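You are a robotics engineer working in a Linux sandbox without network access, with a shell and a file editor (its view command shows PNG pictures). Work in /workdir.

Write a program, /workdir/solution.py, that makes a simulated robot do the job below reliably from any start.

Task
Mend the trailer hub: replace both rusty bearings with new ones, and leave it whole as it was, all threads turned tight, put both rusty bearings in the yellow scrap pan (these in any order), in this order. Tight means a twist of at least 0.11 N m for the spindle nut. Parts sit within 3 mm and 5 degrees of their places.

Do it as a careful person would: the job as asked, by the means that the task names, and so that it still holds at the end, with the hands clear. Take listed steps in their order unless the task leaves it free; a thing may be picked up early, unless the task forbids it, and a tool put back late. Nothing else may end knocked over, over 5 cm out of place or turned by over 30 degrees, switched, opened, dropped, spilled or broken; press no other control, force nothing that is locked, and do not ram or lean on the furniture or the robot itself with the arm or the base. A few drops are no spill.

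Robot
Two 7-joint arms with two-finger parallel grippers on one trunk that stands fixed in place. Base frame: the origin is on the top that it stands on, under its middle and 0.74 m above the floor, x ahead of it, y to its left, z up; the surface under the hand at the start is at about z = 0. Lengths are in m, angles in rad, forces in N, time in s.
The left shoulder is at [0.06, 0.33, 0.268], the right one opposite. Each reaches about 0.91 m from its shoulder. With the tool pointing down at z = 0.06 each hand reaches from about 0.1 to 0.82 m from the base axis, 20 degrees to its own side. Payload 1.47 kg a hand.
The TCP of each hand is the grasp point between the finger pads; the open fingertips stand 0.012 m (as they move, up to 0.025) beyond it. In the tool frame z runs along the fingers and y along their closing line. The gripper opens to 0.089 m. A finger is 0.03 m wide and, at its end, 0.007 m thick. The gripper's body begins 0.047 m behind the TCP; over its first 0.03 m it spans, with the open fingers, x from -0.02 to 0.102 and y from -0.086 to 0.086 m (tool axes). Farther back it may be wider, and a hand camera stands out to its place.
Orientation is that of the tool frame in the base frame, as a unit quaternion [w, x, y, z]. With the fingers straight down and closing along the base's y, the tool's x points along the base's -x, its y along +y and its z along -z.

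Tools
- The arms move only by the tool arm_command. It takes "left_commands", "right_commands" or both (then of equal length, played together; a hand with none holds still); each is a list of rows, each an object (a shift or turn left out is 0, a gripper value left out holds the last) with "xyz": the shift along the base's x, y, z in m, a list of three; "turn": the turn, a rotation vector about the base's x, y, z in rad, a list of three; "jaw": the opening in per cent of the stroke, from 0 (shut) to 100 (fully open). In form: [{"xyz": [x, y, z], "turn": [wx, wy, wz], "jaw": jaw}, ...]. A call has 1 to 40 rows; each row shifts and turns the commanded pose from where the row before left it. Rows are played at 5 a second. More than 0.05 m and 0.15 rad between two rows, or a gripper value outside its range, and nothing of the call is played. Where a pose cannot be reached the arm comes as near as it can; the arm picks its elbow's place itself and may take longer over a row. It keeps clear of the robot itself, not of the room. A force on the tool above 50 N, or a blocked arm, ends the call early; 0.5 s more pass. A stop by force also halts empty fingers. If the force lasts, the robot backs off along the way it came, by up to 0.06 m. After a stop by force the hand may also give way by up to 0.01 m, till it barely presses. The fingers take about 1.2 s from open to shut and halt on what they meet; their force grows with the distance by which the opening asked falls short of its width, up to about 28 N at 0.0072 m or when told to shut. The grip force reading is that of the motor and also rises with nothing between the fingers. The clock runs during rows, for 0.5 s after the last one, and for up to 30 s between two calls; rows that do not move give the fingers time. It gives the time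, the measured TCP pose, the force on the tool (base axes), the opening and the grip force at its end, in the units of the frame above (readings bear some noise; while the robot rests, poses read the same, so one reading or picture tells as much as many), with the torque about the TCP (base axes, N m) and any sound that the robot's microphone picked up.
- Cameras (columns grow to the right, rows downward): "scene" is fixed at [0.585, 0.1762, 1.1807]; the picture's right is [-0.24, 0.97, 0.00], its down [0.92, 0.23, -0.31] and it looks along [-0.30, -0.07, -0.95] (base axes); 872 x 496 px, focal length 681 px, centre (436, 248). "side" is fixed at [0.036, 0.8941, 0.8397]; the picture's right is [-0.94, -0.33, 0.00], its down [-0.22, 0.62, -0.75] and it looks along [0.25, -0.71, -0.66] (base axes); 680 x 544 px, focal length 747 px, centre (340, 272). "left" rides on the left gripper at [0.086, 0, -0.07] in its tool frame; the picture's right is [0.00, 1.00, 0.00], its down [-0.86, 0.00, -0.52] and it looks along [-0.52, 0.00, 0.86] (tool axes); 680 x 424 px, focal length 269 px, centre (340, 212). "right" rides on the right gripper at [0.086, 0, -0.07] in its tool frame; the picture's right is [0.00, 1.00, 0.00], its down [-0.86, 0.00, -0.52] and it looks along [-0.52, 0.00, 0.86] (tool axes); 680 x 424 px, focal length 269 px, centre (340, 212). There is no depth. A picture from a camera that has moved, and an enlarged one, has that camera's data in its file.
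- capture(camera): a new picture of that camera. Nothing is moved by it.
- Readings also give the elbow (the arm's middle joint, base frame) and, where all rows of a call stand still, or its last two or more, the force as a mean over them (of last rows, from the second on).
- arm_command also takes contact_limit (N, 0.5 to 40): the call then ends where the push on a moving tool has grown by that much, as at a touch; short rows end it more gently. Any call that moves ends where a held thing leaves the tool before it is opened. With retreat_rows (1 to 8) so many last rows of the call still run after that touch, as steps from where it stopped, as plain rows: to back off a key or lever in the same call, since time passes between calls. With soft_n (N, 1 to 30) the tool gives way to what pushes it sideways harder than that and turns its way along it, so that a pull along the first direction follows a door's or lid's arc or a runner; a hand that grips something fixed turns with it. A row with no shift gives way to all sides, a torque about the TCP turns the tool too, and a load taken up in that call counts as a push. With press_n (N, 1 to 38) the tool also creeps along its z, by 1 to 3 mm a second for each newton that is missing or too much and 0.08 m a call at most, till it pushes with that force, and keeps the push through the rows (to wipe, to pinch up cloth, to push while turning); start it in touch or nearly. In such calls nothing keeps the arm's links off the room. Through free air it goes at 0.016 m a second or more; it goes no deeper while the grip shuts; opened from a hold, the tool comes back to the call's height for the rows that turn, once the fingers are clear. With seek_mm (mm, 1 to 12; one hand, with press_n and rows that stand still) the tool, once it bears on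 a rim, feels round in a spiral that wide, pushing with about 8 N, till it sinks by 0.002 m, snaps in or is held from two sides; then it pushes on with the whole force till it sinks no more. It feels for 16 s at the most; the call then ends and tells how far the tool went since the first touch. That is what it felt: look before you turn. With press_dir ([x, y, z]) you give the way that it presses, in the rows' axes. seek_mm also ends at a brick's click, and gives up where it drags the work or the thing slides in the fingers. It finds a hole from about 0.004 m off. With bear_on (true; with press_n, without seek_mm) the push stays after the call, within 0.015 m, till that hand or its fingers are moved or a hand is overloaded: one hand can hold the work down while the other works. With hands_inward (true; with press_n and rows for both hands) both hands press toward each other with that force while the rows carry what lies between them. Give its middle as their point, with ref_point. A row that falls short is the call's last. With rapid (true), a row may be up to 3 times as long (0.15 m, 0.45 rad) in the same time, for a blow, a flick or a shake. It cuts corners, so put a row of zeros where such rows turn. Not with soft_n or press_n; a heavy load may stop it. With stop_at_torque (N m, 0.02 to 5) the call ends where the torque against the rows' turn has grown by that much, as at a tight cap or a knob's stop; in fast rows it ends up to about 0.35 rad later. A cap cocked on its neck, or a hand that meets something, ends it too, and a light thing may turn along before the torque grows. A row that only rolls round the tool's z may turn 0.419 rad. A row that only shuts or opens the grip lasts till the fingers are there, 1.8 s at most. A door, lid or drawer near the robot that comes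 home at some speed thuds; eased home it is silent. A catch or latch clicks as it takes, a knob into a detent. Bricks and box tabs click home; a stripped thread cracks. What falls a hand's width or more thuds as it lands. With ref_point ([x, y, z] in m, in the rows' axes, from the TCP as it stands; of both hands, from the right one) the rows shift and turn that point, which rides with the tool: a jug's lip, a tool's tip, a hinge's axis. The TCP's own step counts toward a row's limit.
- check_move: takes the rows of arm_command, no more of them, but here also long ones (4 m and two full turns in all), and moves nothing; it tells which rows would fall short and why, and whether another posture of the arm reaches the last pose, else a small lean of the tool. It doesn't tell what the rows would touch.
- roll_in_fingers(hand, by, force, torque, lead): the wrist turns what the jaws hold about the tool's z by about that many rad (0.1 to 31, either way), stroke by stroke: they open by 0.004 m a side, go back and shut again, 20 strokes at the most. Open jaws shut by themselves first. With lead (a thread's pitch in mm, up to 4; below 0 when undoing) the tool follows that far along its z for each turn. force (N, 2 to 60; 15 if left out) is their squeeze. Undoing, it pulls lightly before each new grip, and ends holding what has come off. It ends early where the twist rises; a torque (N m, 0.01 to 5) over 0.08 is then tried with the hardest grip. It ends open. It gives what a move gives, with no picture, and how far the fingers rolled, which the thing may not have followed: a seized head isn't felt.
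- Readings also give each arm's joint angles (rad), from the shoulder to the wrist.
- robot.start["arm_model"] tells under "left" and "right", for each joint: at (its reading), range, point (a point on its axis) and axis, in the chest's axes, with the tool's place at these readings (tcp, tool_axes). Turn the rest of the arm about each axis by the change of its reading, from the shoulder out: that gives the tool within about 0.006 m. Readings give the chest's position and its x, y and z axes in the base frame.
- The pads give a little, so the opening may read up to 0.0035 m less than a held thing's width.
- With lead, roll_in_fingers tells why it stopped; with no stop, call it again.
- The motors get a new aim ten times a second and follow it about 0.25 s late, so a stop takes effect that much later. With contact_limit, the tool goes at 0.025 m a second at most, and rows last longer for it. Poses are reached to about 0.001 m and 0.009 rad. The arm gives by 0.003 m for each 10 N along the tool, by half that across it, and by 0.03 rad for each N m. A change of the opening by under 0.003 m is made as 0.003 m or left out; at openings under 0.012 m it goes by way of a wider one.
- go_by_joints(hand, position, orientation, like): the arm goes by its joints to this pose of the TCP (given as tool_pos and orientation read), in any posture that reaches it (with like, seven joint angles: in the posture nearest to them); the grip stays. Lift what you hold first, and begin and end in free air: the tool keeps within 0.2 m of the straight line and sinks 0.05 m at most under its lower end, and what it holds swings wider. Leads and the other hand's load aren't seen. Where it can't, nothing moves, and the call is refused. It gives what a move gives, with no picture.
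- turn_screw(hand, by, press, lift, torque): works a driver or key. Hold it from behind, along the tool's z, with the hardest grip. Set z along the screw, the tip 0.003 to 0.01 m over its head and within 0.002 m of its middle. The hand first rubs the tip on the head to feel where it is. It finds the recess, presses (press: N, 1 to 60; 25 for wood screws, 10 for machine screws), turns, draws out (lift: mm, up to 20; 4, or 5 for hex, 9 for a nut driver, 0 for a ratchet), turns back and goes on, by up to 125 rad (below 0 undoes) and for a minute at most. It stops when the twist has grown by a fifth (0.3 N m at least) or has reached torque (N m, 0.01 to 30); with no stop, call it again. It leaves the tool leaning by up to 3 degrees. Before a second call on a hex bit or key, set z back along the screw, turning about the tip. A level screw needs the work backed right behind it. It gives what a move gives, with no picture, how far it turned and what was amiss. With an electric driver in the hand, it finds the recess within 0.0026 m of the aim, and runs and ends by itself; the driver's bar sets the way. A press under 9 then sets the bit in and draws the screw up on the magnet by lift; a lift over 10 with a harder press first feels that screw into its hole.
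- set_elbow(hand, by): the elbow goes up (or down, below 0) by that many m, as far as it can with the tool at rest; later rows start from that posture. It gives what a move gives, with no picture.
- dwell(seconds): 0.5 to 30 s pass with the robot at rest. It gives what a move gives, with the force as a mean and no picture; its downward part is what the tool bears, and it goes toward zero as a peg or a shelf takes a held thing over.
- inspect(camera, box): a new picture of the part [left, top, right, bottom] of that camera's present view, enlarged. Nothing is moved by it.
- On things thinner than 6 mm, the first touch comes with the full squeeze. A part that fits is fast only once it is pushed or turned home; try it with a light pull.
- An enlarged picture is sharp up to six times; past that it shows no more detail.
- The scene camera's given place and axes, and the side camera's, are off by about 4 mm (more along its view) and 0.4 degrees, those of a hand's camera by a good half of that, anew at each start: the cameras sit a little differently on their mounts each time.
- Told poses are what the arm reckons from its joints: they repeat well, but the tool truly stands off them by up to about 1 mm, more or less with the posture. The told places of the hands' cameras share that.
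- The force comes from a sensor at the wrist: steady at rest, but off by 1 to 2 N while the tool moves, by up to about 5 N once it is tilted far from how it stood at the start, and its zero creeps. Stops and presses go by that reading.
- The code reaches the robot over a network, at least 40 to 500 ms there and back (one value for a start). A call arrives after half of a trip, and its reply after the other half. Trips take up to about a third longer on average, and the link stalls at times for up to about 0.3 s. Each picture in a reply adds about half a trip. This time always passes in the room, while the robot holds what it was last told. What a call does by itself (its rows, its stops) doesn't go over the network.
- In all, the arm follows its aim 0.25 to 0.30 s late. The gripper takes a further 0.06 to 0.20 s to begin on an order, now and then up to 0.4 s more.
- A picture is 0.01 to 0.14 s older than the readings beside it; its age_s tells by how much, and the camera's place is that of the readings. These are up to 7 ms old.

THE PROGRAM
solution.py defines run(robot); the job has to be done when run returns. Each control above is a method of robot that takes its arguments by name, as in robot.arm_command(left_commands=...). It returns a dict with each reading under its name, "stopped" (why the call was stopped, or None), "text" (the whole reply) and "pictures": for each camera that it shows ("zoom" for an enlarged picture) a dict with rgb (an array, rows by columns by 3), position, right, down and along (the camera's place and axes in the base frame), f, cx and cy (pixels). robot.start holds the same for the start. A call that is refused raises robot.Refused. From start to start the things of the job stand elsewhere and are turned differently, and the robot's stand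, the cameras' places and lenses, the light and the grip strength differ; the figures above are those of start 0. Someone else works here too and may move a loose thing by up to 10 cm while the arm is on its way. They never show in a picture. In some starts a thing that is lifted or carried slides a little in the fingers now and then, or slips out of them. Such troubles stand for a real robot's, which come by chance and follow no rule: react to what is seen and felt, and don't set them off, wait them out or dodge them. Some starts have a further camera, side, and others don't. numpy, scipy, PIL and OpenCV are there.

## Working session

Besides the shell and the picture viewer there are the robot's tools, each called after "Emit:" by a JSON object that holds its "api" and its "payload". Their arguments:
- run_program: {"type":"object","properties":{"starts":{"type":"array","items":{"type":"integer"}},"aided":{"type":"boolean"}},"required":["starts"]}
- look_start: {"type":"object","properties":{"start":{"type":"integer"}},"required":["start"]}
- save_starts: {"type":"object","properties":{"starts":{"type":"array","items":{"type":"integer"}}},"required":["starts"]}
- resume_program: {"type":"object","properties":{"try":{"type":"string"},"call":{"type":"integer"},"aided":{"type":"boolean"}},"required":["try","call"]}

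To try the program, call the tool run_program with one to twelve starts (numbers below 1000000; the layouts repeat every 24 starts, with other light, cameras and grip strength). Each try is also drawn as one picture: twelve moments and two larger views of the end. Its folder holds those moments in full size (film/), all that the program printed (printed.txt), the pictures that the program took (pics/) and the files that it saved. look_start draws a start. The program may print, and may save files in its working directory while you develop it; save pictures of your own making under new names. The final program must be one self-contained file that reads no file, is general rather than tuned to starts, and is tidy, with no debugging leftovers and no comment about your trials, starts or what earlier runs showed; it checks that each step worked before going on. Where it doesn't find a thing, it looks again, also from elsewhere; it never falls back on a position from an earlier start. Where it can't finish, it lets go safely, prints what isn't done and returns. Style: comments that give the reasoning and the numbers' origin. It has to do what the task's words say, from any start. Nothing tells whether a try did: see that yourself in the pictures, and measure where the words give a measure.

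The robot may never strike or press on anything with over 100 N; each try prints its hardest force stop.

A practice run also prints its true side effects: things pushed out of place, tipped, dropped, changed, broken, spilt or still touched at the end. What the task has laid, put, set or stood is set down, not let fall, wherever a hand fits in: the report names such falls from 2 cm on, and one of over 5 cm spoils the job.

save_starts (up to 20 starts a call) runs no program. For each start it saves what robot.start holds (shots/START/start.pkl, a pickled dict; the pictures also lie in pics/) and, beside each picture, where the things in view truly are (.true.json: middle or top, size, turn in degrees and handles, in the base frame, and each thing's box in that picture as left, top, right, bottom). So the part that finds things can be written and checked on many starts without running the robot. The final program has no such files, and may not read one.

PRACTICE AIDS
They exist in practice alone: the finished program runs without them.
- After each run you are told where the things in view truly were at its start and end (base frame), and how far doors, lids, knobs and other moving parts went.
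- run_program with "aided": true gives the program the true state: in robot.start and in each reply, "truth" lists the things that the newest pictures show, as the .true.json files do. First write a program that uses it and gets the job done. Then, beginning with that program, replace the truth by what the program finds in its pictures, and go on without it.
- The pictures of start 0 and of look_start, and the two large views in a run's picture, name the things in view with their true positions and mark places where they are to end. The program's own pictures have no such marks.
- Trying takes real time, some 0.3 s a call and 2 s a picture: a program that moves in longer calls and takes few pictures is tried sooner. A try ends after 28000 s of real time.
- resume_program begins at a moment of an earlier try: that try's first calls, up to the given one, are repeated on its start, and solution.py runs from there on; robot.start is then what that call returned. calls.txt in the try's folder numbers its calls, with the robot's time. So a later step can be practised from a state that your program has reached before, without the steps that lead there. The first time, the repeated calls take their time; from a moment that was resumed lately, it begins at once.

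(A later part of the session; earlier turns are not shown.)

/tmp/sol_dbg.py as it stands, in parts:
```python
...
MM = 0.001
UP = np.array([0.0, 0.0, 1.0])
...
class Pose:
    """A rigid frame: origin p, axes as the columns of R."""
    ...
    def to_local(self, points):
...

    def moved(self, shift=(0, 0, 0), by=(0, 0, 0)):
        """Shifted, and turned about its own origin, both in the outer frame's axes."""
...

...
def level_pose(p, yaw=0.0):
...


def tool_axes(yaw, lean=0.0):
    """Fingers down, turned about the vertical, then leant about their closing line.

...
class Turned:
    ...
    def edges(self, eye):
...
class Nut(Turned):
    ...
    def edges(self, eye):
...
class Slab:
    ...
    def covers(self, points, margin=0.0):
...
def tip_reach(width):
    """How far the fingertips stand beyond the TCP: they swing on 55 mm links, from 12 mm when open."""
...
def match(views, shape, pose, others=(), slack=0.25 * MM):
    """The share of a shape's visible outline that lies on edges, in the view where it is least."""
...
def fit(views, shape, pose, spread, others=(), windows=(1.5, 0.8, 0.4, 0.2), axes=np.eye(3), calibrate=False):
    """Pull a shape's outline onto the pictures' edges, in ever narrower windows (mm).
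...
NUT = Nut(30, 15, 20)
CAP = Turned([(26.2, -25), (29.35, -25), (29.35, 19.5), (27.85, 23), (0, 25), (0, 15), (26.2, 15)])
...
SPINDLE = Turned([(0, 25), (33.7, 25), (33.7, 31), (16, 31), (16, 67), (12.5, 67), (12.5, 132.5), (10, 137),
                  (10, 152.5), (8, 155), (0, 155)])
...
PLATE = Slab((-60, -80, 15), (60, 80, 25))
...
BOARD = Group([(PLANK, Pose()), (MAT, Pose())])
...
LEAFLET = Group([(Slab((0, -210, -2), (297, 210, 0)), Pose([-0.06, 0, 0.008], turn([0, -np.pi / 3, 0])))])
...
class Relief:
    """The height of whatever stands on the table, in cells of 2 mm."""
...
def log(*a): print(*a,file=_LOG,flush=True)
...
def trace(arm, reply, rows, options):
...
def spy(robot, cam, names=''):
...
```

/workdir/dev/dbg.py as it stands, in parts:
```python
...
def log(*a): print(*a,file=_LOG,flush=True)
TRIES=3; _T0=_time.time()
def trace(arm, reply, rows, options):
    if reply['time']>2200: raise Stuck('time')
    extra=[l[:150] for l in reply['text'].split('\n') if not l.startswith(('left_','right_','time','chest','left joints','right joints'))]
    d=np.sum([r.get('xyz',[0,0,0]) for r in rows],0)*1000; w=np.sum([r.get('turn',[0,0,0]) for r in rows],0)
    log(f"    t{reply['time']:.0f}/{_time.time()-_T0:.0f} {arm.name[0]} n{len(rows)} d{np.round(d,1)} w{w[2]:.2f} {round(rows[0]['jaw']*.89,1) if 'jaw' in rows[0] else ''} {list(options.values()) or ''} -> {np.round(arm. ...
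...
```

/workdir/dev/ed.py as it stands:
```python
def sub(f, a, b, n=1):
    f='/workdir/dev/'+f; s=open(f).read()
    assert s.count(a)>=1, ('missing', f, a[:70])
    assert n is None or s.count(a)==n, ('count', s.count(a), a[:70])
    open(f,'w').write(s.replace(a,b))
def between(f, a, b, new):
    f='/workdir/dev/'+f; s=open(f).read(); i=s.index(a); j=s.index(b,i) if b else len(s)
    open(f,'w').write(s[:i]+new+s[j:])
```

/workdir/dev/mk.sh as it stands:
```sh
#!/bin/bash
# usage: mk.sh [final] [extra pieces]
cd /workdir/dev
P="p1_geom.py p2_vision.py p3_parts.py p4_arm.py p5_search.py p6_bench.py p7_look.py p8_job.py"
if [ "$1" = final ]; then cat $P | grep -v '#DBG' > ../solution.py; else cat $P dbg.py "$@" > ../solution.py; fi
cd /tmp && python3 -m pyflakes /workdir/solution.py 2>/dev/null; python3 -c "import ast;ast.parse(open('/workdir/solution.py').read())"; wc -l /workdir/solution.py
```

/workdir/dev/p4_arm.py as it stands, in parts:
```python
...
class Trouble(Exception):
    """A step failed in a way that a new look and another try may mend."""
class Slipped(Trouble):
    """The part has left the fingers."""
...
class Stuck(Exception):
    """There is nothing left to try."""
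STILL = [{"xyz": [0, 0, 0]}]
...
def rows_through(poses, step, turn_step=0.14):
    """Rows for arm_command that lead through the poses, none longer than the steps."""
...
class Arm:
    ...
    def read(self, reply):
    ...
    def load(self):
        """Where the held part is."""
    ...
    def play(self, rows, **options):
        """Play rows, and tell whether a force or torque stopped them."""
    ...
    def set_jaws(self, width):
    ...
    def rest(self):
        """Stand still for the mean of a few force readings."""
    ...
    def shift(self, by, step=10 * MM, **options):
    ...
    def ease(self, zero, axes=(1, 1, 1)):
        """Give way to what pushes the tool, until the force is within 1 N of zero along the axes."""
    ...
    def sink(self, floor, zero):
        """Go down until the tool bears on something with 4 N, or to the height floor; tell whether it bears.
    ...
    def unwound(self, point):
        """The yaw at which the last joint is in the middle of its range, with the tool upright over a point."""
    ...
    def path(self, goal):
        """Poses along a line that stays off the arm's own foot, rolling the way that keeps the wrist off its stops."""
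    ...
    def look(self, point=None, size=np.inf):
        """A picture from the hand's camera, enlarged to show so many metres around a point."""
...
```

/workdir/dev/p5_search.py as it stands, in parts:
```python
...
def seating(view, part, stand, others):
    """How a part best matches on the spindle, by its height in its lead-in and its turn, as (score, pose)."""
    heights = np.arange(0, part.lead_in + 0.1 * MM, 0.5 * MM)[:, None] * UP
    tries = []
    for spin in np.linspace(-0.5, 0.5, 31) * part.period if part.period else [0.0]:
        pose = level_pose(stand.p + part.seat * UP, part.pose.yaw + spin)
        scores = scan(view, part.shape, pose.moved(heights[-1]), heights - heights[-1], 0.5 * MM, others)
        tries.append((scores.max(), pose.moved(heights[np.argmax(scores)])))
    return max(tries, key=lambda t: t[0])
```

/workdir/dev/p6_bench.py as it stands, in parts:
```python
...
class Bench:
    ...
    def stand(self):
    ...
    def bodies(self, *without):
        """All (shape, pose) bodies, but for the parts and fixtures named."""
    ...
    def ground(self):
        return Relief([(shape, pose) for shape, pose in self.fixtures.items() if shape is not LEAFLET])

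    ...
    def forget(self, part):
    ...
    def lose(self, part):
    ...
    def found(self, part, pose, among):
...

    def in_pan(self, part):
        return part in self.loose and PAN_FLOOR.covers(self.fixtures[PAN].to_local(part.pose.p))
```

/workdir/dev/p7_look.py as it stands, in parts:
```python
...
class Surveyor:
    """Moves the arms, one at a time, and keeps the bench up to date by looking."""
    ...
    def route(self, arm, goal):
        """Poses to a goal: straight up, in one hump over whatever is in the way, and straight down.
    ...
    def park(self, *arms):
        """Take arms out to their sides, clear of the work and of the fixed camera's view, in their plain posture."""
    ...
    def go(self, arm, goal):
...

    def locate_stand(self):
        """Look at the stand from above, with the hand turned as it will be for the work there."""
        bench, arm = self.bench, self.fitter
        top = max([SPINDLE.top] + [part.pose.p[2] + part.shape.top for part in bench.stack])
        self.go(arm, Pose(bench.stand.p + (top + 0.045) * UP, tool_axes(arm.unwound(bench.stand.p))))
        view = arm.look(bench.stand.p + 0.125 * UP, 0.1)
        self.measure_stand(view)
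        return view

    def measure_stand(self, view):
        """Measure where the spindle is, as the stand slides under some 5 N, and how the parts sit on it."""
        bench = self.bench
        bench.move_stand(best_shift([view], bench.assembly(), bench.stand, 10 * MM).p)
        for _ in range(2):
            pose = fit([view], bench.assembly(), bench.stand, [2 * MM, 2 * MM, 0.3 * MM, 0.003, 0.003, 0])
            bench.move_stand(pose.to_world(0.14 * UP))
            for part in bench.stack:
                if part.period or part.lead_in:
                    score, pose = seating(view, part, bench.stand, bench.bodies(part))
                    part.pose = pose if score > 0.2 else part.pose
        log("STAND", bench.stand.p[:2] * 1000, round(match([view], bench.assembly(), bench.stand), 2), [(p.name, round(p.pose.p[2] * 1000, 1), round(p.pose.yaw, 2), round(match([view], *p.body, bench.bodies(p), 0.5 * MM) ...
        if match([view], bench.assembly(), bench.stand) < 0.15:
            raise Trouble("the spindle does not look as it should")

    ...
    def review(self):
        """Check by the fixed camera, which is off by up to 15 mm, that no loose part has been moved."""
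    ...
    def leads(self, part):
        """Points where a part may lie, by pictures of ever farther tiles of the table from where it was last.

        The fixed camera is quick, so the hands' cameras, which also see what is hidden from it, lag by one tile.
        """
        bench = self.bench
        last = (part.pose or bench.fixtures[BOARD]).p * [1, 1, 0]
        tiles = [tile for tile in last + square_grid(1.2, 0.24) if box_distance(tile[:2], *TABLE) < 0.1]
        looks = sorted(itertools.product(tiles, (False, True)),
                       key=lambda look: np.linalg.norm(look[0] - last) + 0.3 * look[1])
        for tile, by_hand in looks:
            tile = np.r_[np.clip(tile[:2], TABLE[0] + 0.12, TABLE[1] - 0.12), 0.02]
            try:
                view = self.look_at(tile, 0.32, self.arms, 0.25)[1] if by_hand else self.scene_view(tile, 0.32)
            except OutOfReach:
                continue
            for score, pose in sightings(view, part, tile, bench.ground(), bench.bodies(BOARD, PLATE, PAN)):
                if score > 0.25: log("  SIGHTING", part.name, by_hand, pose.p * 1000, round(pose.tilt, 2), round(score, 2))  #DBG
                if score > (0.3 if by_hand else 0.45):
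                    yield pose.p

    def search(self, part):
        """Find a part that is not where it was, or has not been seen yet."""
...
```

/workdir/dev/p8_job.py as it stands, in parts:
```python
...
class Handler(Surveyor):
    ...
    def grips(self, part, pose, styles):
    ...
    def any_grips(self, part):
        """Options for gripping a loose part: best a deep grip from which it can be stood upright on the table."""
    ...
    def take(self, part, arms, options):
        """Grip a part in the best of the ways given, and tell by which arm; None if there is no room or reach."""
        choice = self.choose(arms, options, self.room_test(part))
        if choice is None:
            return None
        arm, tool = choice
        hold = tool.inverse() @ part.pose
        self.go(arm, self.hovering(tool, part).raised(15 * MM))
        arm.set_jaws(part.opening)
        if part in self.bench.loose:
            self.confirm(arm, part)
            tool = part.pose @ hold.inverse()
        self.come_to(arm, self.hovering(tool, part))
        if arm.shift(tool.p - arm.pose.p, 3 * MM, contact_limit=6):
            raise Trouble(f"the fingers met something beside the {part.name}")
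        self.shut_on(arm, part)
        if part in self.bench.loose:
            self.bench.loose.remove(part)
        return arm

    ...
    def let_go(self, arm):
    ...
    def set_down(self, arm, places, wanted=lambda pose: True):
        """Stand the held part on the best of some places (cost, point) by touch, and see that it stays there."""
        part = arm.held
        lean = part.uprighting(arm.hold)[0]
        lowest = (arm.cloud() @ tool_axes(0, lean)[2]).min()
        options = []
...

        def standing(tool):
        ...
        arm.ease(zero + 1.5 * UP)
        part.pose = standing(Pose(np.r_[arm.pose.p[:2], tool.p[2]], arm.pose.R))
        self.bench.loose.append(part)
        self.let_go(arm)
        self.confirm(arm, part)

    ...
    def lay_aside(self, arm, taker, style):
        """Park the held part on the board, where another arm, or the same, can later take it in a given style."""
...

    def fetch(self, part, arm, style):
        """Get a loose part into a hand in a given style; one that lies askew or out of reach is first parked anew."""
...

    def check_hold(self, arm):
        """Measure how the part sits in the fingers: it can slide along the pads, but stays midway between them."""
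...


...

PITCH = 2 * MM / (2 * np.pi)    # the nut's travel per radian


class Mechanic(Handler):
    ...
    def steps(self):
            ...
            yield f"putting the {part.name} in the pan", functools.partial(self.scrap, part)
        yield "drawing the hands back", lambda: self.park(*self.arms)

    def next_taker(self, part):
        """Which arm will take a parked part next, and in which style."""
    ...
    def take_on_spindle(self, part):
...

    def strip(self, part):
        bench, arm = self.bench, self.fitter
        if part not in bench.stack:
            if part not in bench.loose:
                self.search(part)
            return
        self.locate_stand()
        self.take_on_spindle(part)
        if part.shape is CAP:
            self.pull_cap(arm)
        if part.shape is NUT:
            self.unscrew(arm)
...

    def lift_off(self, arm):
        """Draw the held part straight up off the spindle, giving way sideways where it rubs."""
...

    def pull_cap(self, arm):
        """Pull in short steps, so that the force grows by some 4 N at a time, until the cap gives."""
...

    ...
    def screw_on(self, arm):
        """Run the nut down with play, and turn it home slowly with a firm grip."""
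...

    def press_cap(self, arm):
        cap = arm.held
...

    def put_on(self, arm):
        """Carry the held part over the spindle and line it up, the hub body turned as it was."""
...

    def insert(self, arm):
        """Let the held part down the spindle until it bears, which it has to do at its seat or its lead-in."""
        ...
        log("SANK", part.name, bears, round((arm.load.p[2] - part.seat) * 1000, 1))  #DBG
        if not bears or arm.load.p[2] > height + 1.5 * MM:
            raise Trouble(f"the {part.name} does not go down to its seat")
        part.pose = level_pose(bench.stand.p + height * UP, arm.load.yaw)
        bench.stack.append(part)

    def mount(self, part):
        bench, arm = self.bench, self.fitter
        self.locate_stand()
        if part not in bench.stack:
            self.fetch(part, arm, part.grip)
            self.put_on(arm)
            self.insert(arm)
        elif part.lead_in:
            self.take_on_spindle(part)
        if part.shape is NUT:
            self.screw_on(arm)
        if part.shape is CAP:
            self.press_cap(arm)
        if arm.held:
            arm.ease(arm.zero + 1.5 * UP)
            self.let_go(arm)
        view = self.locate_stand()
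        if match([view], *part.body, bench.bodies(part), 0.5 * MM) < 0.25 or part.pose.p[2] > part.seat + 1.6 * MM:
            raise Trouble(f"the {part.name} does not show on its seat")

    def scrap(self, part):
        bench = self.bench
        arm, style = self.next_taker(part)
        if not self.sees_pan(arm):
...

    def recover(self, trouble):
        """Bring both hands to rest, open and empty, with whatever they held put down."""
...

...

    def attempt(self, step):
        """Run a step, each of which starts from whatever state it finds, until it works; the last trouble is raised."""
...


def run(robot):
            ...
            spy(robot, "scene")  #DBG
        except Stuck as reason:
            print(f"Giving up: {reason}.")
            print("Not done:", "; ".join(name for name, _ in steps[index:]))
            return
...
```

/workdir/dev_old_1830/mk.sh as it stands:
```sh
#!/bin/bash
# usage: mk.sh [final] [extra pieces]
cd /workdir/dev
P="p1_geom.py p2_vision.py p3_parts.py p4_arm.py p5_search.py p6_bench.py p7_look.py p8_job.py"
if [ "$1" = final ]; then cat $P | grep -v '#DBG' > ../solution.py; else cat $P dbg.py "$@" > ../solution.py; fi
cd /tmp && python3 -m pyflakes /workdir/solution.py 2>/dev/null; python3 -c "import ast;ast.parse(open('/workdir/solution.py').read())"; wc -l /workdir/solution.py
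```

View /workdir/runs/027_start30/pics/553_zoom.png

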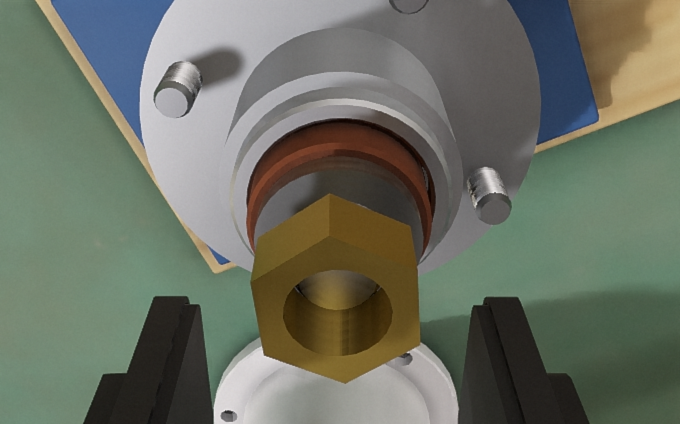

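```bash
cd /workdir; cat > /tmp/e2.py <<'EOF'
import sys; sys.path.insert(0,'/workdir/dev')
from ed import *
f='p7_look.py'
between(f,'''    def locate_stand(self):''','''    def measure_stand(self, view):''','''    def locate_stand(self, part):
        """Look at the stand from above, for the work on a part. If that is lost, it may have dropped onto the spindle."""
        bench, arm = self.bench, self.fitter
        top = max([SPINDLE.top] + [fitted.pose.p[2] + fitted.shape.top for fitted in bench.stack])
        if part in bench.lost:
            top += part.shape.top - part.shape.foot
        self.go(arm, Pose(bench.stand.p + (top + 0.045) * UP, tool_axes(arm.unwound(bench.stand.p))))
        view = arm.look(bench.stand.p + 0.125 * UP, 0.1)
        if part in bench.lost:
            score, pose = seating(view, part, bench.stand, bench.bodies())
            log("ON SPINDLE?", part.name, score)  #DBG
            if score > 0.4:
                bench.found(part, pose, bench.stack)
        self.measure_stand(view)
        return view

''')
sub(f,'''                    part.pose = pose if score > 0.2 else part.pose''','''                    part.pose = pose if score > 0.25 else part.pose''')
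sub(f,'''        last = (part.pose or bench.fixtures[BOARD]).p * [1, 1, 0]
''','''        last = (part.pose or bench.fixtures[BOARD]).p * [1, 1, 0]
        if np.linalg.norm(last - bench.stand.p) < 0.03:
            yield bench.stand.p + (SPINDLE.top - 5 * MM) * UP    # it may hang askew on the spindle's tip
''')
f='p5_search.py'
sub(f,'''    return max(tries, key=lambda t: t[0])
''','''    pose = max(tries, key=lambda t: t[0])[1]
    # The stand may have slid a little, so the score is that of the outline pulled sideways onto the edges.
    near = fit([view], part.shape, pose, [0.5 * MM, 0.5 * MM, 0, 0, 0, 0], others, windows=(0.8, 0.4))
    return match([view], part.shape, near, others, 0.5 * MM), pose
''') if open('/workdir/dev/p5_search.py').read().count('    return max(tries, key=lambda t: t[0])\n')==1 else print('??')

f='p8_job.py'
sub(f,'''        if part in self.bench.loose:
            self.bench.loose.remove(part)
        return arm
''','''        if part in self.bench.loose:
            self.bench.forget(part)
        return arm
''')
sub(f,'''        part.pose = standing(Pose(np.r_[arm.pose.p[:2], tool.p[2]], arm.pose.R))
        self.bench.loose.append(part)
''','''        self.bench.found(part, standing(Pose(np.r_[arm.pose.p[:2], tool.p[2]], arm.pose.R)), self.bench.loose)
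''')
sub(f,'''PITCH = 2 * MM / (2 * np.pi)    # the nut's travel per radian
''','''PITCH = 2 * MM / (2 * np.pi)    # the nut's travel per radian
TRIES = 6                       # for each step of the job
''')
sub(f,'''        yield "drawing the hands back", lambda: self.park(*self.arms)
''','''        yield "a last look at the pan, with the hands drawn back", self.finish
''')
between(f,'''    def strip(self, part):''','''        self.take_on_spindle(part)
        if part.shape is CAP:
            self.pull_cap''','''    def strip(self, part):
        bench, arm = self.bench, self.fitter
        if part not in bench.loose:
            self.locate_stand(part)
        if part in bench.lost:
            self.search(part)
        if part in bench.loose:
            if np.linalg.norm((part.pose.p - bench.stand.p)[:2]) < 0.15:
                self.move_aside(part, *self.next_taker(part))   # it has fallen into the way of the work
            return
''')
between(f,'''    def fetch(self, part, arm, style):''','''    def check_hold(self, arm):''','''    def move_aside(self, part, taker, style):
        """Take a loose part with either hand, however it lies, and park it."""
        helper = self.take(part, self.arms, self.any_grips(part))
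        if helper is None:
            raise Trouble(f"no hand gets at the {part.name}")
        self.lay_aside(helper, taker, style)

    def fetch(self, part, arm, style):
        """Get a loose part into a hand in a given style; one that lies askew or out of reach is first parked anew."""
        if part in self.bench.lost:
            self.search(part)
        for _ in range(4):
            if part.pose.tilt < 0.01 and self.take(part, [arm], [(0, t) for t in self.grips(part, part.pose, [style])]):
                return
            self.move_aside(part, arm, style)
        raise Trouble(f"the {part.name} does not come to lie flat")

''')
between(f,'''        part = arm.held
        for _ in range(5):
            # The limit leaves''','''    def pull_cap''','''        part, start = arm.held, arm.pose.p[2]
        for _ in range(5):
            # The limit leaves room for the heaviest part's weight, the hub body's 4 N.
            if not arm.shift((SPINDLE.top + 8 * MM - part.shape.foot - arm.load.p[2]) * UP, 4 * MM, contact_limit=10):
                self.bench.forget(part)
                return
            arm.rest()
            arm.ease(arm.zero, (1, 1, 0))
        arm.sink(start, arm.zero)
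        raise Trouble(f"the {part.name} sticks on the spindle")

''')
between(f,'''    def press_cap(self, arm):''','''    def put_on(self, arm):''','''    def press_cap(self, arm, cap):
        """Press the cap home with the shut fingertips, 5 N at a time, until it snaps. In a grip it slides at 15 N."""
        touch = cap.pose.p + (CAP.top + tip_reach(0)) * UP
        self.go(arm, Pose(touch + 15 * MM * UP, tool_axes(arm.unwound(touch))))
        arm.set_jaws(0)
        zero = arm.rest()
        arm.sink(touch[2] - 6 * MM, zero)
        for _ in range(20):
            log("PRESS", arm.force - zero, round((arm.pose.p[2] - tip_reach(0) - CAP.top - cap.seat) * 1000, 1), arm.snapped)  #DBG
            if arm.snapped or arm.force[2] - zero[2] > 44:    # at 50 N the robot stops
                break
            arm.play([{"xyz": [*((arm.force - zero) * arm.GIVE)[:2], -1.5 * MM]}] + STILL * 3)
        arm.shift(30 * MM * UP)
        arm.set_jaws(cap.opening)
        if not arm.snapped:
            raise Trouble("the dust cap does not snap home")

''')
between(f,'''        if not bears or arm.load.p[2] > height + 1.5 * MM:''','''    def scrap(self, part):''','''        if not bears or arm.load.p[2] > height + 1.5 * MM:
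            self.lift_off(arm)
            raise Trouble(f"the {part.name} does not go down to its seat")
        bench.found(part, level_pose(bench.stand.p + height * UP, arm.load.yaw), bench.stack)

    def mount(self, part):
        bench, arm = self.bench, self.fitter
        self.locate_stand(part)
        if part not in bench.stack:
            self.fetch(part, arm, part.grip)
            arm.snapped = False
            self.put_on(arm)
            self.insert(arm)
        elif part.shape is NUT:
            self.take_on_spindle(part)
        if part.shape is NUT:
            self.screw_on(arm)
        if arm.held:
            arm.ease(arm.zero + 1.5 * UP)
            self.let_go(arm)
        if part.shape is CAP:
            self.press_cap(arm, part)
        view = self.locate_stand(part)
        if match([view], *part.body, bench.bodies(part), 0.5 * MM) < 0.25 or part.pose.p[2] > part.seat + 1.6 * MM:
            bench.lose(part)
            raise Trouble(f"the {part.name} does not show on its seat")

''')
between(f,'''    def recover(self, trouble):''','''    def attempt(self, step):''','''    def finish(self):
        self.review()
        for part in self.rusty:
            if not self.bench.in_pan(part):
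                self.scrap(part)
        self.park(*self.arms)

    def recover(self, trouble):
        """Bring both hands to rest, open and empty, with whatever they held put down, and see what has moved."""
        bench = self.bench
        for arm in self.arms:
            part = arm.held
            if part is None:
                continue
            if isinstance(trouble, Slipped):
                part.pose, arm.held = arm.load, None
                bench.lose(part)
                arm.set_jaws(part.opening)
                spy(self.robot, "scene")  #DBG
            elif part in bench.stack:
                self.let_go(arm)
            else:
                self.lay_aside(arm, *self.next_taker(part))
        self.review()

    def withdraw(self):
        """Leave off safely: park what a hand holds, or else lower it where it is, and draw the hands back."""
        with contextlib.suppress(Trouble, self.robot.Refused):
            self.recover(None)
        for arm in self.arms:
            with contextlib.suppress(Trouble, self.robot.Refused):
                if arm.held:
                    arm.sink(0.0, arm.rest())
                    self.let_go(arm)
            arm.held = None
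            with contextlib.suppress(Trouble, self.robot.Refused):
                self.park(arm)

''')
sub(f,'''        except Stuck as reason:
''','''        except Stuck as reason:
            mechanic.withdraw()
''')
EOF
python3 /tmp/e2.py; dev/mk.sh; sed -n '/def seating/,$p' dev/p5_search.py
```

```text
1882 /workdir/solution.py
def seating(view, part, stand, others):
    """How a part best matches on the spindle, by its height in its lead-in and its turn, as (score, pose)."""
    heights = np.arange(0, part.lead_in + 0.1 * MM, 0.5 * MM)[:, None] * UP
    tries = []
    for spin in np.linspace(-0.5, 0.5, 31) * part.period if part.period else [0.0]:
        pose = level_pose(stand.p + part.seat * UP, part.pose.yaw + spin)
        scores = scan(view, part.shape, pose.moved(heights[-1]), heights - heights[-1], 0.5 * MM, others)
        tries.append((scores.max(), pose.moved(heights[np.argmax(scores)])))
    pose = max(tries, key=lambda t: t[0])[1]
    # The stand may have slid a little, so the score is that of the outline pulled sideways onto the edges.
    near = fit([view], part.shape, pose, [0.5 * MM, 0.5 * MM, 0, 0, 0, 0], others, windows=(0.8, 0.4))
    return match([view], part.shape, near, others, 0.5 * MM), pose
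```

```bash
cd /workdir; python3 - <<'EOF'
import glob,re,numpy as np,collections
for f in sorted(glob.glob('runs/*/trace.txt')):
    d=collections.defaultdict(list); tr=[]; last=0
    for l in open(f):
        m=re.match(r'\s+TRUTH (.*) \(([^)]*)\)',l)
        if m: d[m[1]].append([float(x) for x in m[2].split(',')])
        if l.startswith('TROUBLE') and 'not where' in l: tr.append(l[12:32])
        m=re.match(r'    t(\d+)/',l)
        if m: last=int(m[1])
    big={k:np.round(np.ptp(np.array(v)[:,:2],axis=0),3).tolist() for k,v in d.items() if not any(w in k for w in ('bearing','cap','nut','washer','hub body','spacer')) and np.ptp(np.array(v)[:,:2],axis=0).max()>0.012}
    if last>300: print(f[5:16],last,big,tr)
print(list(d))
EOF
```

```text
026_start25 1374 {} ['dust cap is not wher']
026_start26 728 {} []
026_start27 1293 {'tote end': [0.0, 0.065]} []
026_start28 934 {} []
027_start1/ 1758 {} []
027_start26 1484 {} []
027_start27 1575 {'tote end': [0.0, 0.065]} []
027_start28 998 {} []
027_start29 1915 {} ['new outer bearing is']
027_start30 1687 {} []
027_start34 1747 {} []
027_start35 843 {} []
031_start1/ 506 {} []
031_start26 452 {} []
031_start35 463 {} []
[]
```

```bash
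cd /workdir; cat > /tmp/e3.py <<'EOF'
import sys; sys.path.insert(0,'/workdir/dev')
from ed import *
f='p8_job.py'
between(f,'''    def strip(self, part):''','''        if part.shape is CAP:
            self.pull_cap''','''    def clear_stand(self):
        """Park what has fallen onto the stand, as far as a hand gets at it for now."""
        for part in filter(self.bench.on_stand, list(self.bench.loose)):
            helper = self.take(part, self.arms, self.any_grips(part))
            if helper:
                self.lay_aside(helper, *self.next_taker(part))

    def strip(self, part):
        bench = self.bench
        if part not in bench.loose:
            self.locate_stand(part)
        if part in bench.lost:
            self.search(part)
        if part in bench.stack:
            self.take_off(self.fitter, part)
        self.clear_stand()

    def take_off(self, arm, part):
        self.take_on_spindle(part)
''')
between(f,'''    def move_aside(self, part, taker, style):''','''    def fetch(self, part, arm, style):''','')
sub(f,'''            self.move_aside(part, arm, style)
''','''            helper = self.take(part, self.arms, self.any_grips(part))
            if helper is None:
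                raise Trouble(f"no hand gets at the {part.name}")
            self.lay_aside(helper, arm, style)
''')
f='p6_bench.py'
sub(f,'''    def in_pan(self, part):''','''    def on_stand(self, part):
        return PLATE.covers(self.fixtures[PLATE].to_local(part.pose.p), part.shape.radius)

    def in_pan(self, part):''')
sub(f,'''        return Relief([(shape, pose) for shape, pose in self.fixtures.items() if shape is not LEAFLET])''','''        """What a falling part can come to lie on."""
        return Relief(self.bodies(LEAFLET))''')
f='dbg.py'
sub(f,"TRIES=3; _T0","_T0")
sub(f,"reply['time']>2200: raise Stuck('time')","reply['time']>_TMAX[0]: _TMAX[0]+=300; raise Stuck('time')")
open('/workdir/dev/dbg.py','a').write('''
_TMAX=[3600]
_locate=Surveyor.locate_stand
def _locate2(self, part):
    view=_locate(self, part); b=self.bench
    if b.stack and part is b.stack[-1]: log("  PRESENT", part.name, round(seating(view, part, b.stand, b.bodies(part))[0],2))
    elif part in b.loose: log("  ABSENT", part.name, round(seating(view, part, b.stand, b.bodies())[0],2))
    return view
Surveyor.locate_stand=_locate2
''')
open('/workdir/dev/drop.py','w').write('''
_travel=Surveyor.travel; _DROPS=[0]; _RNG=[None]
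def _travel2(self, arm, goal):
    if _RNG[0] is None: _RNG[0]=np.random.default_rng(int(self.scene.rgb.sum())%100000)
    rng=_RNG[0]
    if arm.held and _DROPS[0]<4 and np.linalg.norm(goal.p-arm.pose.p)>0.05 and rng.random()<0.17:
        poses=self.route(arm, goal)
        rows=rows_through([arm.pose, poses[0]], 15*MM)+STILL+rows_through(poses[:-1], 25*MM)
        k=int(rng.integers(1,len(rows)))
        part=arm.held; arm.play(rows[:max(k-2,1)]); arm.held=None
        arm.play([dict(r, jaw=100*part.opening/arm.STROKE) for r in rows[max(k-2,1):k+1]]); arm.held=part
        _DROPS[0]+=1; log("DROP", part.name, arm.load.p*1000)
        raise Slipped("dropped on purpose")
    _travel(self, arm, goal)
Surveyor.travel=_travel2
''')
EOF
python3 /tmp/e3.py; dev/mk.sh drop.py; python3 -c "
import sys; sys.path.insert(0,'/workdir'); import os; os.chdir('/tmp'); import solution"; nproc
```

```text
1914 /workdir/solution.py
2
```

Emit:
{"api": "run_program", "payload": {"starts": [52,59,54,61,65,71,51,53,63,66,68,70], "aided": true}}

```text
start 52: the program ran to its end; ended at 1960 s after 898 calls; force stops 0; side effects: none; picture: runs/032_start52/film.png
truly, at the start (base frame, m): new blue bearing middle [0.324, -0.109, 0.026], turned 103.0 degrees; new blue bearing middle [0.159, -0.278, 0.018], turned 17.0 degrees; hub body middle [0.24, 0.25, 0.1], turned -90.0 degrees; dust cap middle [0.24, 0.25, 0.144], turned -90.0 degrees; yellow scrap pan inside top [0.54, -0.27, 0.004], turned -90.0 degrees; axle stand middle [0.24, 0.25, 0.085], turned -90.0 degrees; hub leaflet middle [0.514, 0.078, 0.133], turned -88.0 degrees; hub board middle [0.28, 0.0, 0.009], turned -90.0 degrees
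truly, at the end (base frame, m): new blue bearing middle [0.239, 0.25, 0.076], turned 59.0 degrees; new blue bearing middle [0.159, -0.278, 0.018], turned 18.0 degrees; brass spacer middle [0.399, 0.278, 0.028], turned -63.0 degrees; hub body middle [0.24, 0.077, 0.044], turned -115.0 degrees; thrust washer middle [0.28, -0.023, 0.02], turned -90.0 degrees; spindle nut middle [0.339, 0.036, 0.025], turned 55.0 degrees; dust cap middle [0.285, -0.186, 0.045], turned 21.0 degrees; rusty bearing middle [0.302, -0.306, 0.024], turned -29.0 degrees; rusty bearing middle [0.22, -0.063, 0.026], turned -90.0 degrees; yellow scrap pan inside top [0.54, -0.27, 0.004], turned -90.0 degrees
Trouble: dropped on purpose.
Trouble: the dust cap is not to be found.
Trouble: dropped on purpose.
Trouble: the rusty inner bearing left the fingers.
Trouble: no hand gets at the spacer.
Trouble: no hand gets at the spacer.
Trouble: no hand gets at the spacer.
Trouble: no hand gets at the spacer.
Trouble: no hand gets at the spacer.
Trouble: no hand gets at the spacer.
Giving up: no hand gets at the spacer.
Not done: fitting the spacer; fitting the hub body; fitting the new outer bearing; fitting the washer; fitting the spindle nut; fitting the dust cap; putting the rusty inner bearing in the pan; putting the rusty outer bearing in the pan; a last look at the pan, with the hands drawn back

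start 59: the program ran to its end; ended at 1036 s after 489 calls; force stops 0; side effects: none; picture: runs/032_start59/film.png
truly, at the start (base frame, m): new blue bearing middle [0.254, -0.128, 0.026], turned -29.0 degrees; new blue bearing middle [0.16, -0.234, 0.019], turned 76.0 degrees; hub body middle [0.24, 0.25, 0.1], turned -90.0 degrees; dust cap middle [0.24, 0.25, 0.144], turned -90.0 degrees; yellow scrap pan inside top [0.54, -0.27, 0.004], turned -90.0 degrees; hub leaflet middle [0.559, 0.22, 0.133], turned -97.0 degrees; axle stand middle [0.24, 0.25, 0.085], turned -90.0 degrees
truly, at the end (base frame, m): new blue bearing middle [0.239, 0.251, 0.076], turned -74.0 degrees; new blue bearing middle [0.159, -0.234, 0.018], turned 77.0 degrees; brass spacer middle [0.45, 0.242, 0.023], turned -95.0 degrees; hub body middle [0.242, 0.076, 0.044], turned -119.0 degrees; thrust washer middle [0.262, -0.043, 0.02], turned -90.0 degrees; spindle nut middle [0.343, 0.157, 0.023], turned 18.0 degrees; dust cap middle [0.342, 0.017, 0.042], turned -89.0 degrees; rusty bearing middle [0.302, -0.182, 0.024], turned -60.0 degrees; rusty bearing middle [0.323, -0.083, 0.026], turned -85.0 degrees; yellow scrap pan inside top [0.54, -0.27, 0.004], turned -90.0 degrees
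Trouble: dropped on purpose.
Trouble: no hand gets at the spacer.
Trouble: no hand gets at the spacer.
Trouble: no hand gets at the spacer.
Trouble: no hand gets at the spacer.
Trouble: no hand gets at the spacer.
Trouble: no hand gets at the spacer.
Giving up: no hand gets at the spacer.
Not done: fitting the spacer; fitting the hub body; fitting the new outer bearing; fitting the washer; fitting the spindle nut; fitting the dust cap; putting the rusty inner bearing in the pan; putting the rusty outer bearing in the pan; a last look at the pan, with the hands drawn back

start 54: the program ran to its end; ended at 3620 s after 1453 calls; force stops 0; side effects: rusty bearing was let fall 4 cm into its place; picture: runs/032_start54/film.png
truly, at the start (base frame, m): new blue bearing middle [0.187, -0.325, 0.024], turned 75.0 degrees; new blue bearing middle [0.316, -0.216, 0.024], turned -128.0 degrees; hub body middle [0.24, 0.25, 0.1], turned -90.0 degrees; dust cap middle [0.24, 0.25, 0.144], turned -90.0 degrees; yellow scrap pan inside top [0.54, -0.27, 0.004], turned -90.0 degrees; axle stand middle [0.24, 0.25, 0.085], turned -90.0 degrees; hub leaflet middle [0.551, 0.205, 0.133], turned -97.0 degrees; hub board middle [0.28, 0.0, 0.009], turned -90.0 degrees
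truly, at the end (base frame, m): new blue bearing middle [0.24, 0.249, 0.128], turned 178.0 degrees; hub body middle [0.241, 0.249, 0.1], turned -91.0 degrees; thrust washer middle [0.24, 0.249, 0.14], turned -63.0 degrees; spindle nut middle [0.24, 0.249, 0.15], turned -65.0 degrees; dust cap middle [0.241, 0.249, 0.144], turned -75.0 degrees; rusty bearing middle [0.54, -0.239, 0.013], turned -45.0 degrees; rusty bearing middle [0.292, -0.069, 0.026], turned -84.0 degrees; yellow scrap pan inside top [0.54, -0.27, 0.004], turned -90.0 degrees
truly, parts that move: charger switch turns from 0 (shut) to 50 (open) degrees: -0 at the start, -0 to -0 on the way, -0 at the end
Trouble: the new outer bearing left the fingers.
Trouble: dropped on purpose.
Trouble: the rusty outer bearing is not to be found.
Trouble: the rusty outer bearing is not to be found.
Giving up: time.
Not done: putting the rusty outer bearing in the pan; a last look at the pan, with the hands drawn back

start 61: the program ran to its end; ended at 3617 s after 1548 calls; force stops 0; side effects: none; picture: runs/032_start61/film.png
truly, at the start (base frame, m): new blue bearing middle [0.239, -0.261, 0.024], turned -80.0 degrees; new blue bearing middle [0.218, -0.335, 0.024], turned -42.0 degrees; hub body middle [0.24, 0.25, 0.1], turned -90.0 degrees; dust cap middle [0.24, 0.25, 0.144], turned -90.0 degrees; yellow scrap pan inside top [0.54, -0.27, 0.004], turned -90.0 degrees; hub board middle [0.28, 0.0, 0.009], turned -90.0 degrees; axle stand middle [0.24, 0.25, 0.085], turned -90.0 degrees; hub leaflet middle [0.573, 0.257, 0.133], turned -89.0 degrees
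truly, at the end (base frame, m): new blue bearing middle [0.24, 0.25, 0.076], turned 153.0 degrees; new blue bearing middle [0.24, 0.249, 0.128], turned 14.0 degrees; hub body middle [0.24, 0.25, 0.1], turned -92.0 degrees; thrust washer middle [0.24, 0.249, 0.14], turned -67.0 degrees; spindle nut middle [0.239, 0.25, 0.15], turned -62.0 degrees; dust cap middle [0.24, 0.25, 0.144], turned -75.0 degrees; rusty bearing middle [0.541, -0.239, 0.013], turned -60.0 degrees; rusty bearing middle [0.323, -0.064, 0.026], turned -90.0 degrees; yellow scrap pan inside top [0.54, -0.27, 0.004], turned -90.0 degrees
Trouble: dropped on purpose.
Trouble: dropped on purpose.
Trouble: the spacer is not where it was.
Trouble: the spacer is not to be found.
Trouble: the rusty outer bearing left the fingers.
Trouble: the rusty outer bearing is not to be found.
Giving up: time.
Not done: putting the rusty outer bearing in the pan; a last look at the pan, with the hands drawn back

start 65: the program ran to its end; ended at 1908 s after 974 calls; force stops 0; side effects: wj rusty inner was dropped, not set down; rusty bearing was let fall 10 cm into its place; picture: runs/032_start65/film.png
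truly, at the start (base frame, m): new blue bearing middle [0.258, -0.318, 0.024], turned -63.0 degrees; new blue bearing middle [0.235, -0.098, 0.026], turned 69.0 degrees; hub body middle [0.24, 0.25, 0.1], turned -90.0 degrees; dust cap middle [0.24, 0.25, 0.144], turned -90.0 degrees; yellow scrap pan inside top [0.54, -0.27, 0.004], turned -90.0 degrees; hub leaflet middle [0.529, 0.22, 0.133], turned -94.0 degrees; axle stand middle [0.24, 0.25, 0.085], turned -90.0 degrees; hub board middle [0.28, 0.0, 0.009], turned -90.0 degrees
truly, at the end (base frame, m): new blue bearing middle [0.239, 0.251, 0.128], turned -6.0 degrees; hub body middle [0.239, 0.25, 0.1], turned 179.0 degrees; thrust washer middle [0.239, 0.25, 0.14], turned -65.0 degrees; spindle nut middle [0.239, 0.251, 0.15], turned -61.0 degrees; dust cap middle [0.239, 0.25, 0.144], turned -59.0 degrees; rusty bearing middle [0.541, -0.239, 0.013], turned -45.0 degrees; rusty bearing middle [0.541, -0.299, 0.013], turned -75.0 degrees; yellow scrap pan inside top [0.54, -0.27, 0.004], turned -90.0 degrees
Trouble: the spacer left the fingers.
Trouble: dropped on purpose.
Trouble: the hub body does not go down to its seat.
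Trouble: dropped on purpose.
The hub is mended and both rusty bearings are in the pan.

start 71: the program ran to its end; ended at 1909 s after 951 calls; force stops 0; side effects: none; picture: runs/032_start71/film.png
truly, at the start (base frame, m): new blue bearing middle [0.236, -0.004, 0.026], turned -24.0 degrees; new blue bearing middle [0.205, -0.223, 0.024], turned -36.0 degrees; hub body middle [0.24, 0.25, 0.1], turned -90.0 degrees; dust cap middle [0.24, 0.25, 0.144], turned -90.0 degrees; yellow scrap pan inside top [0.54, -0.27, 0.004], turned -90.0 degrees; axle stand middle [0.24, 0.25, 0.085], turned -90.0 degrees; hub leaflet middle [0.561, 0.175, 0.133], turned -81.0 degrees; hub board middle [0.28, 0.0, 0.009], turned -90.0 degrees
truly, at the end (base frame, m): new blue bearing middle [0.24, 0.249, 0.076], turned 39.0 degrees; new blue bearing middle [0.206, -0.224, 0.024], turned -36.0 degrees; brass spacer middle [0.24, 0.25, 0.102], turned -172.0 degrees; hub body middle [0.239, 0.25, 0.1], turned 180.0 degrees; thrust washer middle [0.241, -0.079, 0.02], turned -90.0 degrees; spindle nut middle [0.221, 0.101, 0.025], turned 73.0 degrees; dust cap middle [0.321, -0.038, 0.042], turned -90.0 degrees; rusty bearing middle [0.34, -0.22, 0.024], turned -59.0 degrees; rusty bearing middle [0.279, -0.179, 0.024], turned -90.0 degrees; yellow scrap pan inside top [0.54, -0.27, 0.004], turned -90.0 degrees
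Trouble: dropped on purpose.
Trouble: dropped on purpose.
Trouble: no hand gets at the spacer.
Trouble: dropped on purpose.
Trouble: the hand does not get over the spindle.
Trouble: there is no room to put the new outer bearing down.
Trouble: there is no room to put the new outer bearing down.
Trouble: there is no room to put the new outer bearing down.
Trouble: there is no room to put the new outer bearing down.
Trouble: there is no room to put the new outer bearing down.
Giving up: there is no room to put the new outer bearing down.
Not done: fitting the new outer bearing; fitting the washer; fitting the spindle nut; fitting the dust cap; putting the rusty inner bearing in the pan; putting the rusty outer bearing in the pan; a last look at the pan, with the hands drawn back

start 51: the program ran to its end; ended at 3605 s after 1133 calls; force stops 0; side effects: wj rusty outer was dropped, not set down; picture: runs/032_start51/film.png
truly, at the start (base frame, m): new blue bearing middle [0.301, -0.25, 0.019], turned 41.0 degrees; new blue bearing middle [0.236, 0.12, 0.026], turned 89.0 degrees; hub body middle [0.24, 0.35, 0.1], turned -90.0 degrees; dust cap middle [0.24, 0.35, 0.144], turned -90.0 degrees; yellow scrap pan inside top [0.54, -0.17, 0.004], turned -90.0 degrees; axle stand middle [0.24, 0.35, 0.085], turned -90.0 degrees; hub leaflet middle [0.519, 0.245, 0.133], turned -93.0 degrees; hub board middle [0.28, 0.1, 0.009], turned -90.0 degrees
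truly, at the end (base frame, m): new blue bearing middle [0.302, -0.25, 0.019], turned 40.0 degrees; new blue bearing middle [0.236, 0.115, 0.026], turned 89.0 degrees; brass spacer middle [0.24, 0.35, 0.102], turned -90.0 degrees; hub body middle [0.291, 0.173, 0.053], turned 168.0 degrees; thrust washer middle [0.279, -0.083, 0.018], turned -120.0 degrees; spindle nut middle [0.219, -0.001, 0.025], turned 39.0 degrees; dust cap middle [0.352, 0.106, 0.042], turned -89.0 degrees; rusty bearing middle [0.24, 0.35, 0.076], turned -90.0 degrees; rusty bearing middle [0.227, 0.157, 0.026], turned 86.0 degrees; yellow scrap pan inside top [0.54, -0.17, 0.004], turned -90.0 degrees
Trouble: dropped on purpose.
Trouble: dropped on purpose.
Trouble: the rusty outer bearing is not to be found.
Trouble: dropped on purpose.
Trouble: the right hand met something on its way.
Trouble: the hub body is not to be found.
Trouble: the hub body is not to be found.
Giving up: time.
Not done: taking the hub body off; taking the spacer off; taking the rusty inner bearing off; fitting the new inner bearing; fitting the spacer; fitting the hub body; fitting the new outer bearing; fitting the washer; fitting the spindle nut; fitting the dust cap; putting the rusty inner bearing in the pan; putting the rusty outer bearing in the pan; a last look at the pan, with the hands drawn back

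start 53: the program ran to its end; ended at 1246 s after 622 calls; force stops 0; side effects: none; picture: runs/032_start53/film.png
truly, at the start (base frame, m): new blue bearing middle [0.162, -0.064, 0.02], turned 101.0 degrees; new blue bearing middle [0.259, -0.083, 0.026], turned 110.0 degrees; hub body middle [0.24, 0.25, 0.1], turned -90.0 degrees; dust cap middle [0.24, 0.25, 0.144], turned -90.0 degrees; yellow scrap pan inside top [0.54, -0.27, 0.004], turned -90.0 degrees; hub leaflet middle [0.548, 0.173, 0.133], turned -103.0 degrees; axle stand middle [0.24, 0.25, 0.085], turned -90.0 degrees; hub board middle [0.28, 0.0, 0.009], turned -90.0 degrees
truly, at the end (base frame, m): new blue bearing middle [0.24, 0.25, 0.076], turned -125.0 degrees; new blue bearing middle [0.259, -0.083, 0.026], turned 110.0 degrees; brass spacer middle [0.24, 0.25, 0.102], turned -126.0 degrees; hub body middle [0.281, 0.027, 0.053], turned -34.0 degrees; thrust washer middle [0.341, 0.157, 0.018], turned -90.0 degrees; spindle nut middle [0.341, 0.097, 0.025], turned 48.0 degrees; dust cap middle [0.343, 0.018, 0.042], turned -88.0 degrees; rusty bearing middle [0.241, -0.183, 0.024], turned -58.0 degrees; rusty bearing middle [0.342, -0.062, 0.026], turned -89.0 degrees; yellow scrap pan inside top [0.54, -0.27, 0.004], turned -90.0 degrees
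Trouble: dropped on purpose.
Trouble: dropped on purpose.
Trouble: the spacer is not where it was.
Trouble: no hand gets at the hub body.
Trouble: no hand gets at the hub body.
Trouble: no hand gets at the hub body.
Trouble: no hand gets at the hub body.
Trouble: no hand gets at the hub body.
Trouble: no hand gets at the hub body.
Giving up: no hand gets at the hub body.
Not done: fitting the hub body; fitting the new outer bearing; fitting the washer; fitting the spindle nut; fitting the dust cap; putting the rusty inner bearing in the pan; putting the rusty outer bearing in the pan; a last look at the pan, with the hands drawn back

start 63: the program ran to its end; ended at 760 s after 400 calls; force stops 0; side effects: wj rusty outer was dropped, not set down; rusty bearing was let fall 12 cm into its place; picture: runs/032_start63/film.png
truly, at the start (base frame, m): new blue bearing middle [0.197, 0.039, 0.026], turned -9.0 degrees; new blue bearing middle [0.159, -0.259, 0.018], turned 101.0 degrees; hub body middle [0.24, 0.25, 0.1], turned -90.0 degrees; dust cap middle [0.24, 0.25, 0.144], turned -90.0 degrees; yellow scrap pan inside top [0.54, -0.27, 0.004], turned -90.0 degrees; hub board middle [0.28, 0.0, 0.009], turned -90.0 degrees; axle stand middle [0.24, 0.25, 0.085], turned -90.0 degrees; hub leaflet middle [0.511, 0.209, 0.133], turned -91.0 degrees
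truly, at the end (base frame, m): new blue bearing middle [0.197, 0.039, 0.026], turned -9.0 degrees; new blue bearing middle [0.158, -0.259, 0.018], turned 102.0 degrees; brass spacer middle [0.24, 0.249, 0.102], turned -90.0 degrees; hub body middle [0.24, 0.248, 0.1], turned -90.0 degrees; thrust washer middle [0.34, -0.1, 0.02], turned -90.0 degrees; spindle nut middle [0.219, -0.101, 0.025], turned 56.0 degrees; dust cap middle [0.279, -0.041, 0.042], turned -90.0 degrees; rusty bearing middle [0.243, 0.139, 0.025], turned -89.0 degrees; yellow scrap pan inside top [0.54, -0.27, 0.004], turned -90.0 degrees
Trouble: dropped on purpose.
Trouble: the fingers did not shut on the rusty outer bearing.
Trouble: the fingers did not shut on the rusty outer bearing.
Trouble: the fingers did not shut on the rusty outer bearing.
Trouble: the fingers did not shut on the rusty outer bearing.
Trouble: the fingers did not shut on the rusty outer bearing.
Giving up: the fingers did not shut on the rusty outer bearing.
Not done: taking the rusty outer bearing off; taking the hub body off; taking the spacer off; taking the rusty inner bearing off; fitting the new inner bearing; fitting the spacer; fitting the hub body; fitting the new outer bearing; fitting the washer; fitting the spindle nut; fitting the dust cap; putting the rusty inner bearing in the pan; putting the rusty outer bearing in the pan; a last look at the pan, with the hands drawn back

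start 66: the program ran to its end; ended at 1970 s after 1044 calls; force stops 0; side effects: none; picture: runs/032_start66/film.png
truly, at the start (base frame, m): new blue bearing middle [0.161, 0.005, 0.02], turned 64.0 degrees; new blue bearing middle [0.254, -0.168, 0.024], turned -143.0 degrees; hub body middle [0.24, 0.35, 0.1], turned -90.0 degrees; dust cap middle [0.24, 0.35, 0.144], turned -90.0 degrees; yellow scrap pan inside top [0.54, -0.17, 0.004], turned -90.0 degrees; hub board middle [0.28, 0.1, 0.009], turned -90.0 degrees; hub leaflet middle [0.518, 0.306, 0.133], turned -90.0 degrees; axle stand middle [0.24, 0.35, 0.085], turned -90.0 degrees; yellow scrap pan middle [0.54, -0.17, 0.014], turned -90.0 degrees
truly, at the end (base frame, m): new blue bearing middle [0.242, 0.351, 0.076], turned -170.0 degrees; new blue bearing middle [0.242, 0.35, 0.128], turned -60.0 degrees; hub body middle [0.242, 0.35, 0.1], turned -90.0 degrees; thrust washer middle [0.241, 0.35, 0.14], turned -77.0 degrees; spindle nut middle [0.242, 0.35, 0.151], turned -31.0 degrees; dust cap middle [0.341, 0.12, 0.042], turned -49.0 degrees; rusty bearing middle [0.34, -0.12, 0.024], turned 149.0 degrees; rusty bearing middle [0.279, -0.08, 0.024], turned -119.0 degrees; yellow scrap pan inside top [0.54, -0.17, 0.004], turned -90.0 degrees
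Trouble: dropped on purpose.
Trouble: dropped on purpose.
Trouble: dropped on purpose.
Trouble: the dust cap does not go down to its seat.
Trouble: dropped on purpose.
Trouble: the dust cap does not go down to its seat.
Trouble: the dust cap does not go down to its seat.
Trouble: the dust cap does not go down to its seat.
Trouble: the dust cap does not go down to its seat.
Giving up: the dust cap does not go down to its seat.
Not done: fitting the dust cap; putting the rusty inner bearing in the pan; putting the rusty outer bearing in the pan; a last look at the pan, with the hands drawn back

start 68: the program ran to its end; ended at 3615 s after 1463 calls; force stops 0; side effects: none; picture: runs/032_start68/film.png
truly, at the start (base frame, m): new blue bearing middle [0.302, -0.259, 0.024], turned 35.0 degrees; new blue bearing middle [0.159, -0.005, 0.018], turned -78.0 degrees; hub body middle [0.24, 0.25, 0.1], turned -90.0 degrees; dust cap middle [0.24, 0.25, 0.144], turned -90.0 degrees; yellow scrap pan inside top [0.54, -0.27, 0.004], turned -90.0 degrees; hub leaflet middle [0.543, 0.14, 0.133], turned -81.0 degrees; axle stand middle [0.24, 0.25, 0.085], turned -90.0 degrees; hub board middle [0.28, 0.0, 0.009], turned -90.0 degrees
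truly, at the end (base frame, m): new blue bearing middle [0.302, -0.259, 0.024], turned 35.0 degrees; new blue bearing middle [0.241, 0.249, 0.076], turned 164.0 degrees; brass spacer middle [0.36, 0.24, 0.032], turned -94.0 degrees; hub body middle [0.28, -0.081, 0.044], turned -120.0 degrees; thrust washer middle [0.261, 0.099, 0.02], turned -89.0 degrees; spindle nut middle [0.082, 0.078, 0.015], turned 23.0 degrees; dust cap middle [0.34, 0.021, 0.042], turned -90.0 degrees; rusty bearing middle [0.221, -0.181, 0.024], turned -59.0 degrees; rusty bearing middle [0.221, 0.039, 0.026], turned -88.0 degrees; yellow scrap pan inside top [0.54, -0.27, 0.004], turned -90.0 degrees
truly, parts that move: charger switch turns from 0 (shut) to 50 (open) degrees: -0 at the start, -0 to -0 on the way, -0 at the end
Trouble: dropped on purpose.
Trouble: dropped on purpose.
Trouble: the spindle nut is not to be found.
Trouble: the spacer is not to be found.
Trouble: no hand gets at the spacer.
Giving up: time.
Not done: fitting the spacer; fitting the hub body; fitting the new outer bearing; fitting the washer; fitting the spindle nut; fitting the dust cap; putting the rusty inner bearing in the pan; putting the rusty outer bearing in the pan; a last look at the pan, with the hands drawn back

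start 70: the program ran to its end; ended at 2110 s after 1056 calls; force stops 0; side effects: wj rusty inner was dropped, not set down; rusty bearing was let fall 6 cm into its place; picture: runs/032_start70/film.png
truly, at the start (base frame, m): new blue bearing middle [0.158, -0.157, 0.018], turned 100.0 degrees; new blue bearing middle [0.295, -0.268, 0.024], turned 161.0 degrees; hub body middle [0.24, 0.25, 0.1], turned -90.0 degrees; dust cap middle [0.24, 0.25, 0.144], turned -90.0 degrees; yellow scrap pan inside top [0.54, -0.27, 0.004], turned -90.0 degrees; hub board middle [0.28, 0.0, 0.009], turned -90.0 degrees; axle stand middle [0.24, 0.25, 0.085], turned -90.0 degrees; hub leaflet middle [0.547, 0.179, 0.133], turned -96.0 degrees
truly, at the end (base frame, m): new blue bearing middle [0.241, 0.251, 0.076], turned -90.0 degrees; new blue bearing middle [0.241, 0.251, 0.128], turned -143.0 degrees; hub body middle [0.241, 0.251, 0.1], turned -92.0 degrees; thrust washer middle [0.241, 0.251, 0.14], turned -65.0 degrees; spindle nut middle [0.24, 0.251, 0.15], turned -70.0 degrees; dust cap middle [0.241, 0.251, 0.144], turned -60.0 degrees; rusty bearing middle [0.541, -0.239, 0.013], turned -77.0 degrees; rusty bearing middle [0.54, -0.298, 0.013], turned -75.0 degrees; yellow scrap pan inside top [0.54, -0.27, 0.004], turned -90.0 degrees
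Trouble: dropped on purpose.
Trouble: dropped on purpose.
Trouble: dropped on purpose.
Trouble: dropped on purpose.
The hub is mended and both rusty bearings are in the pan.
```

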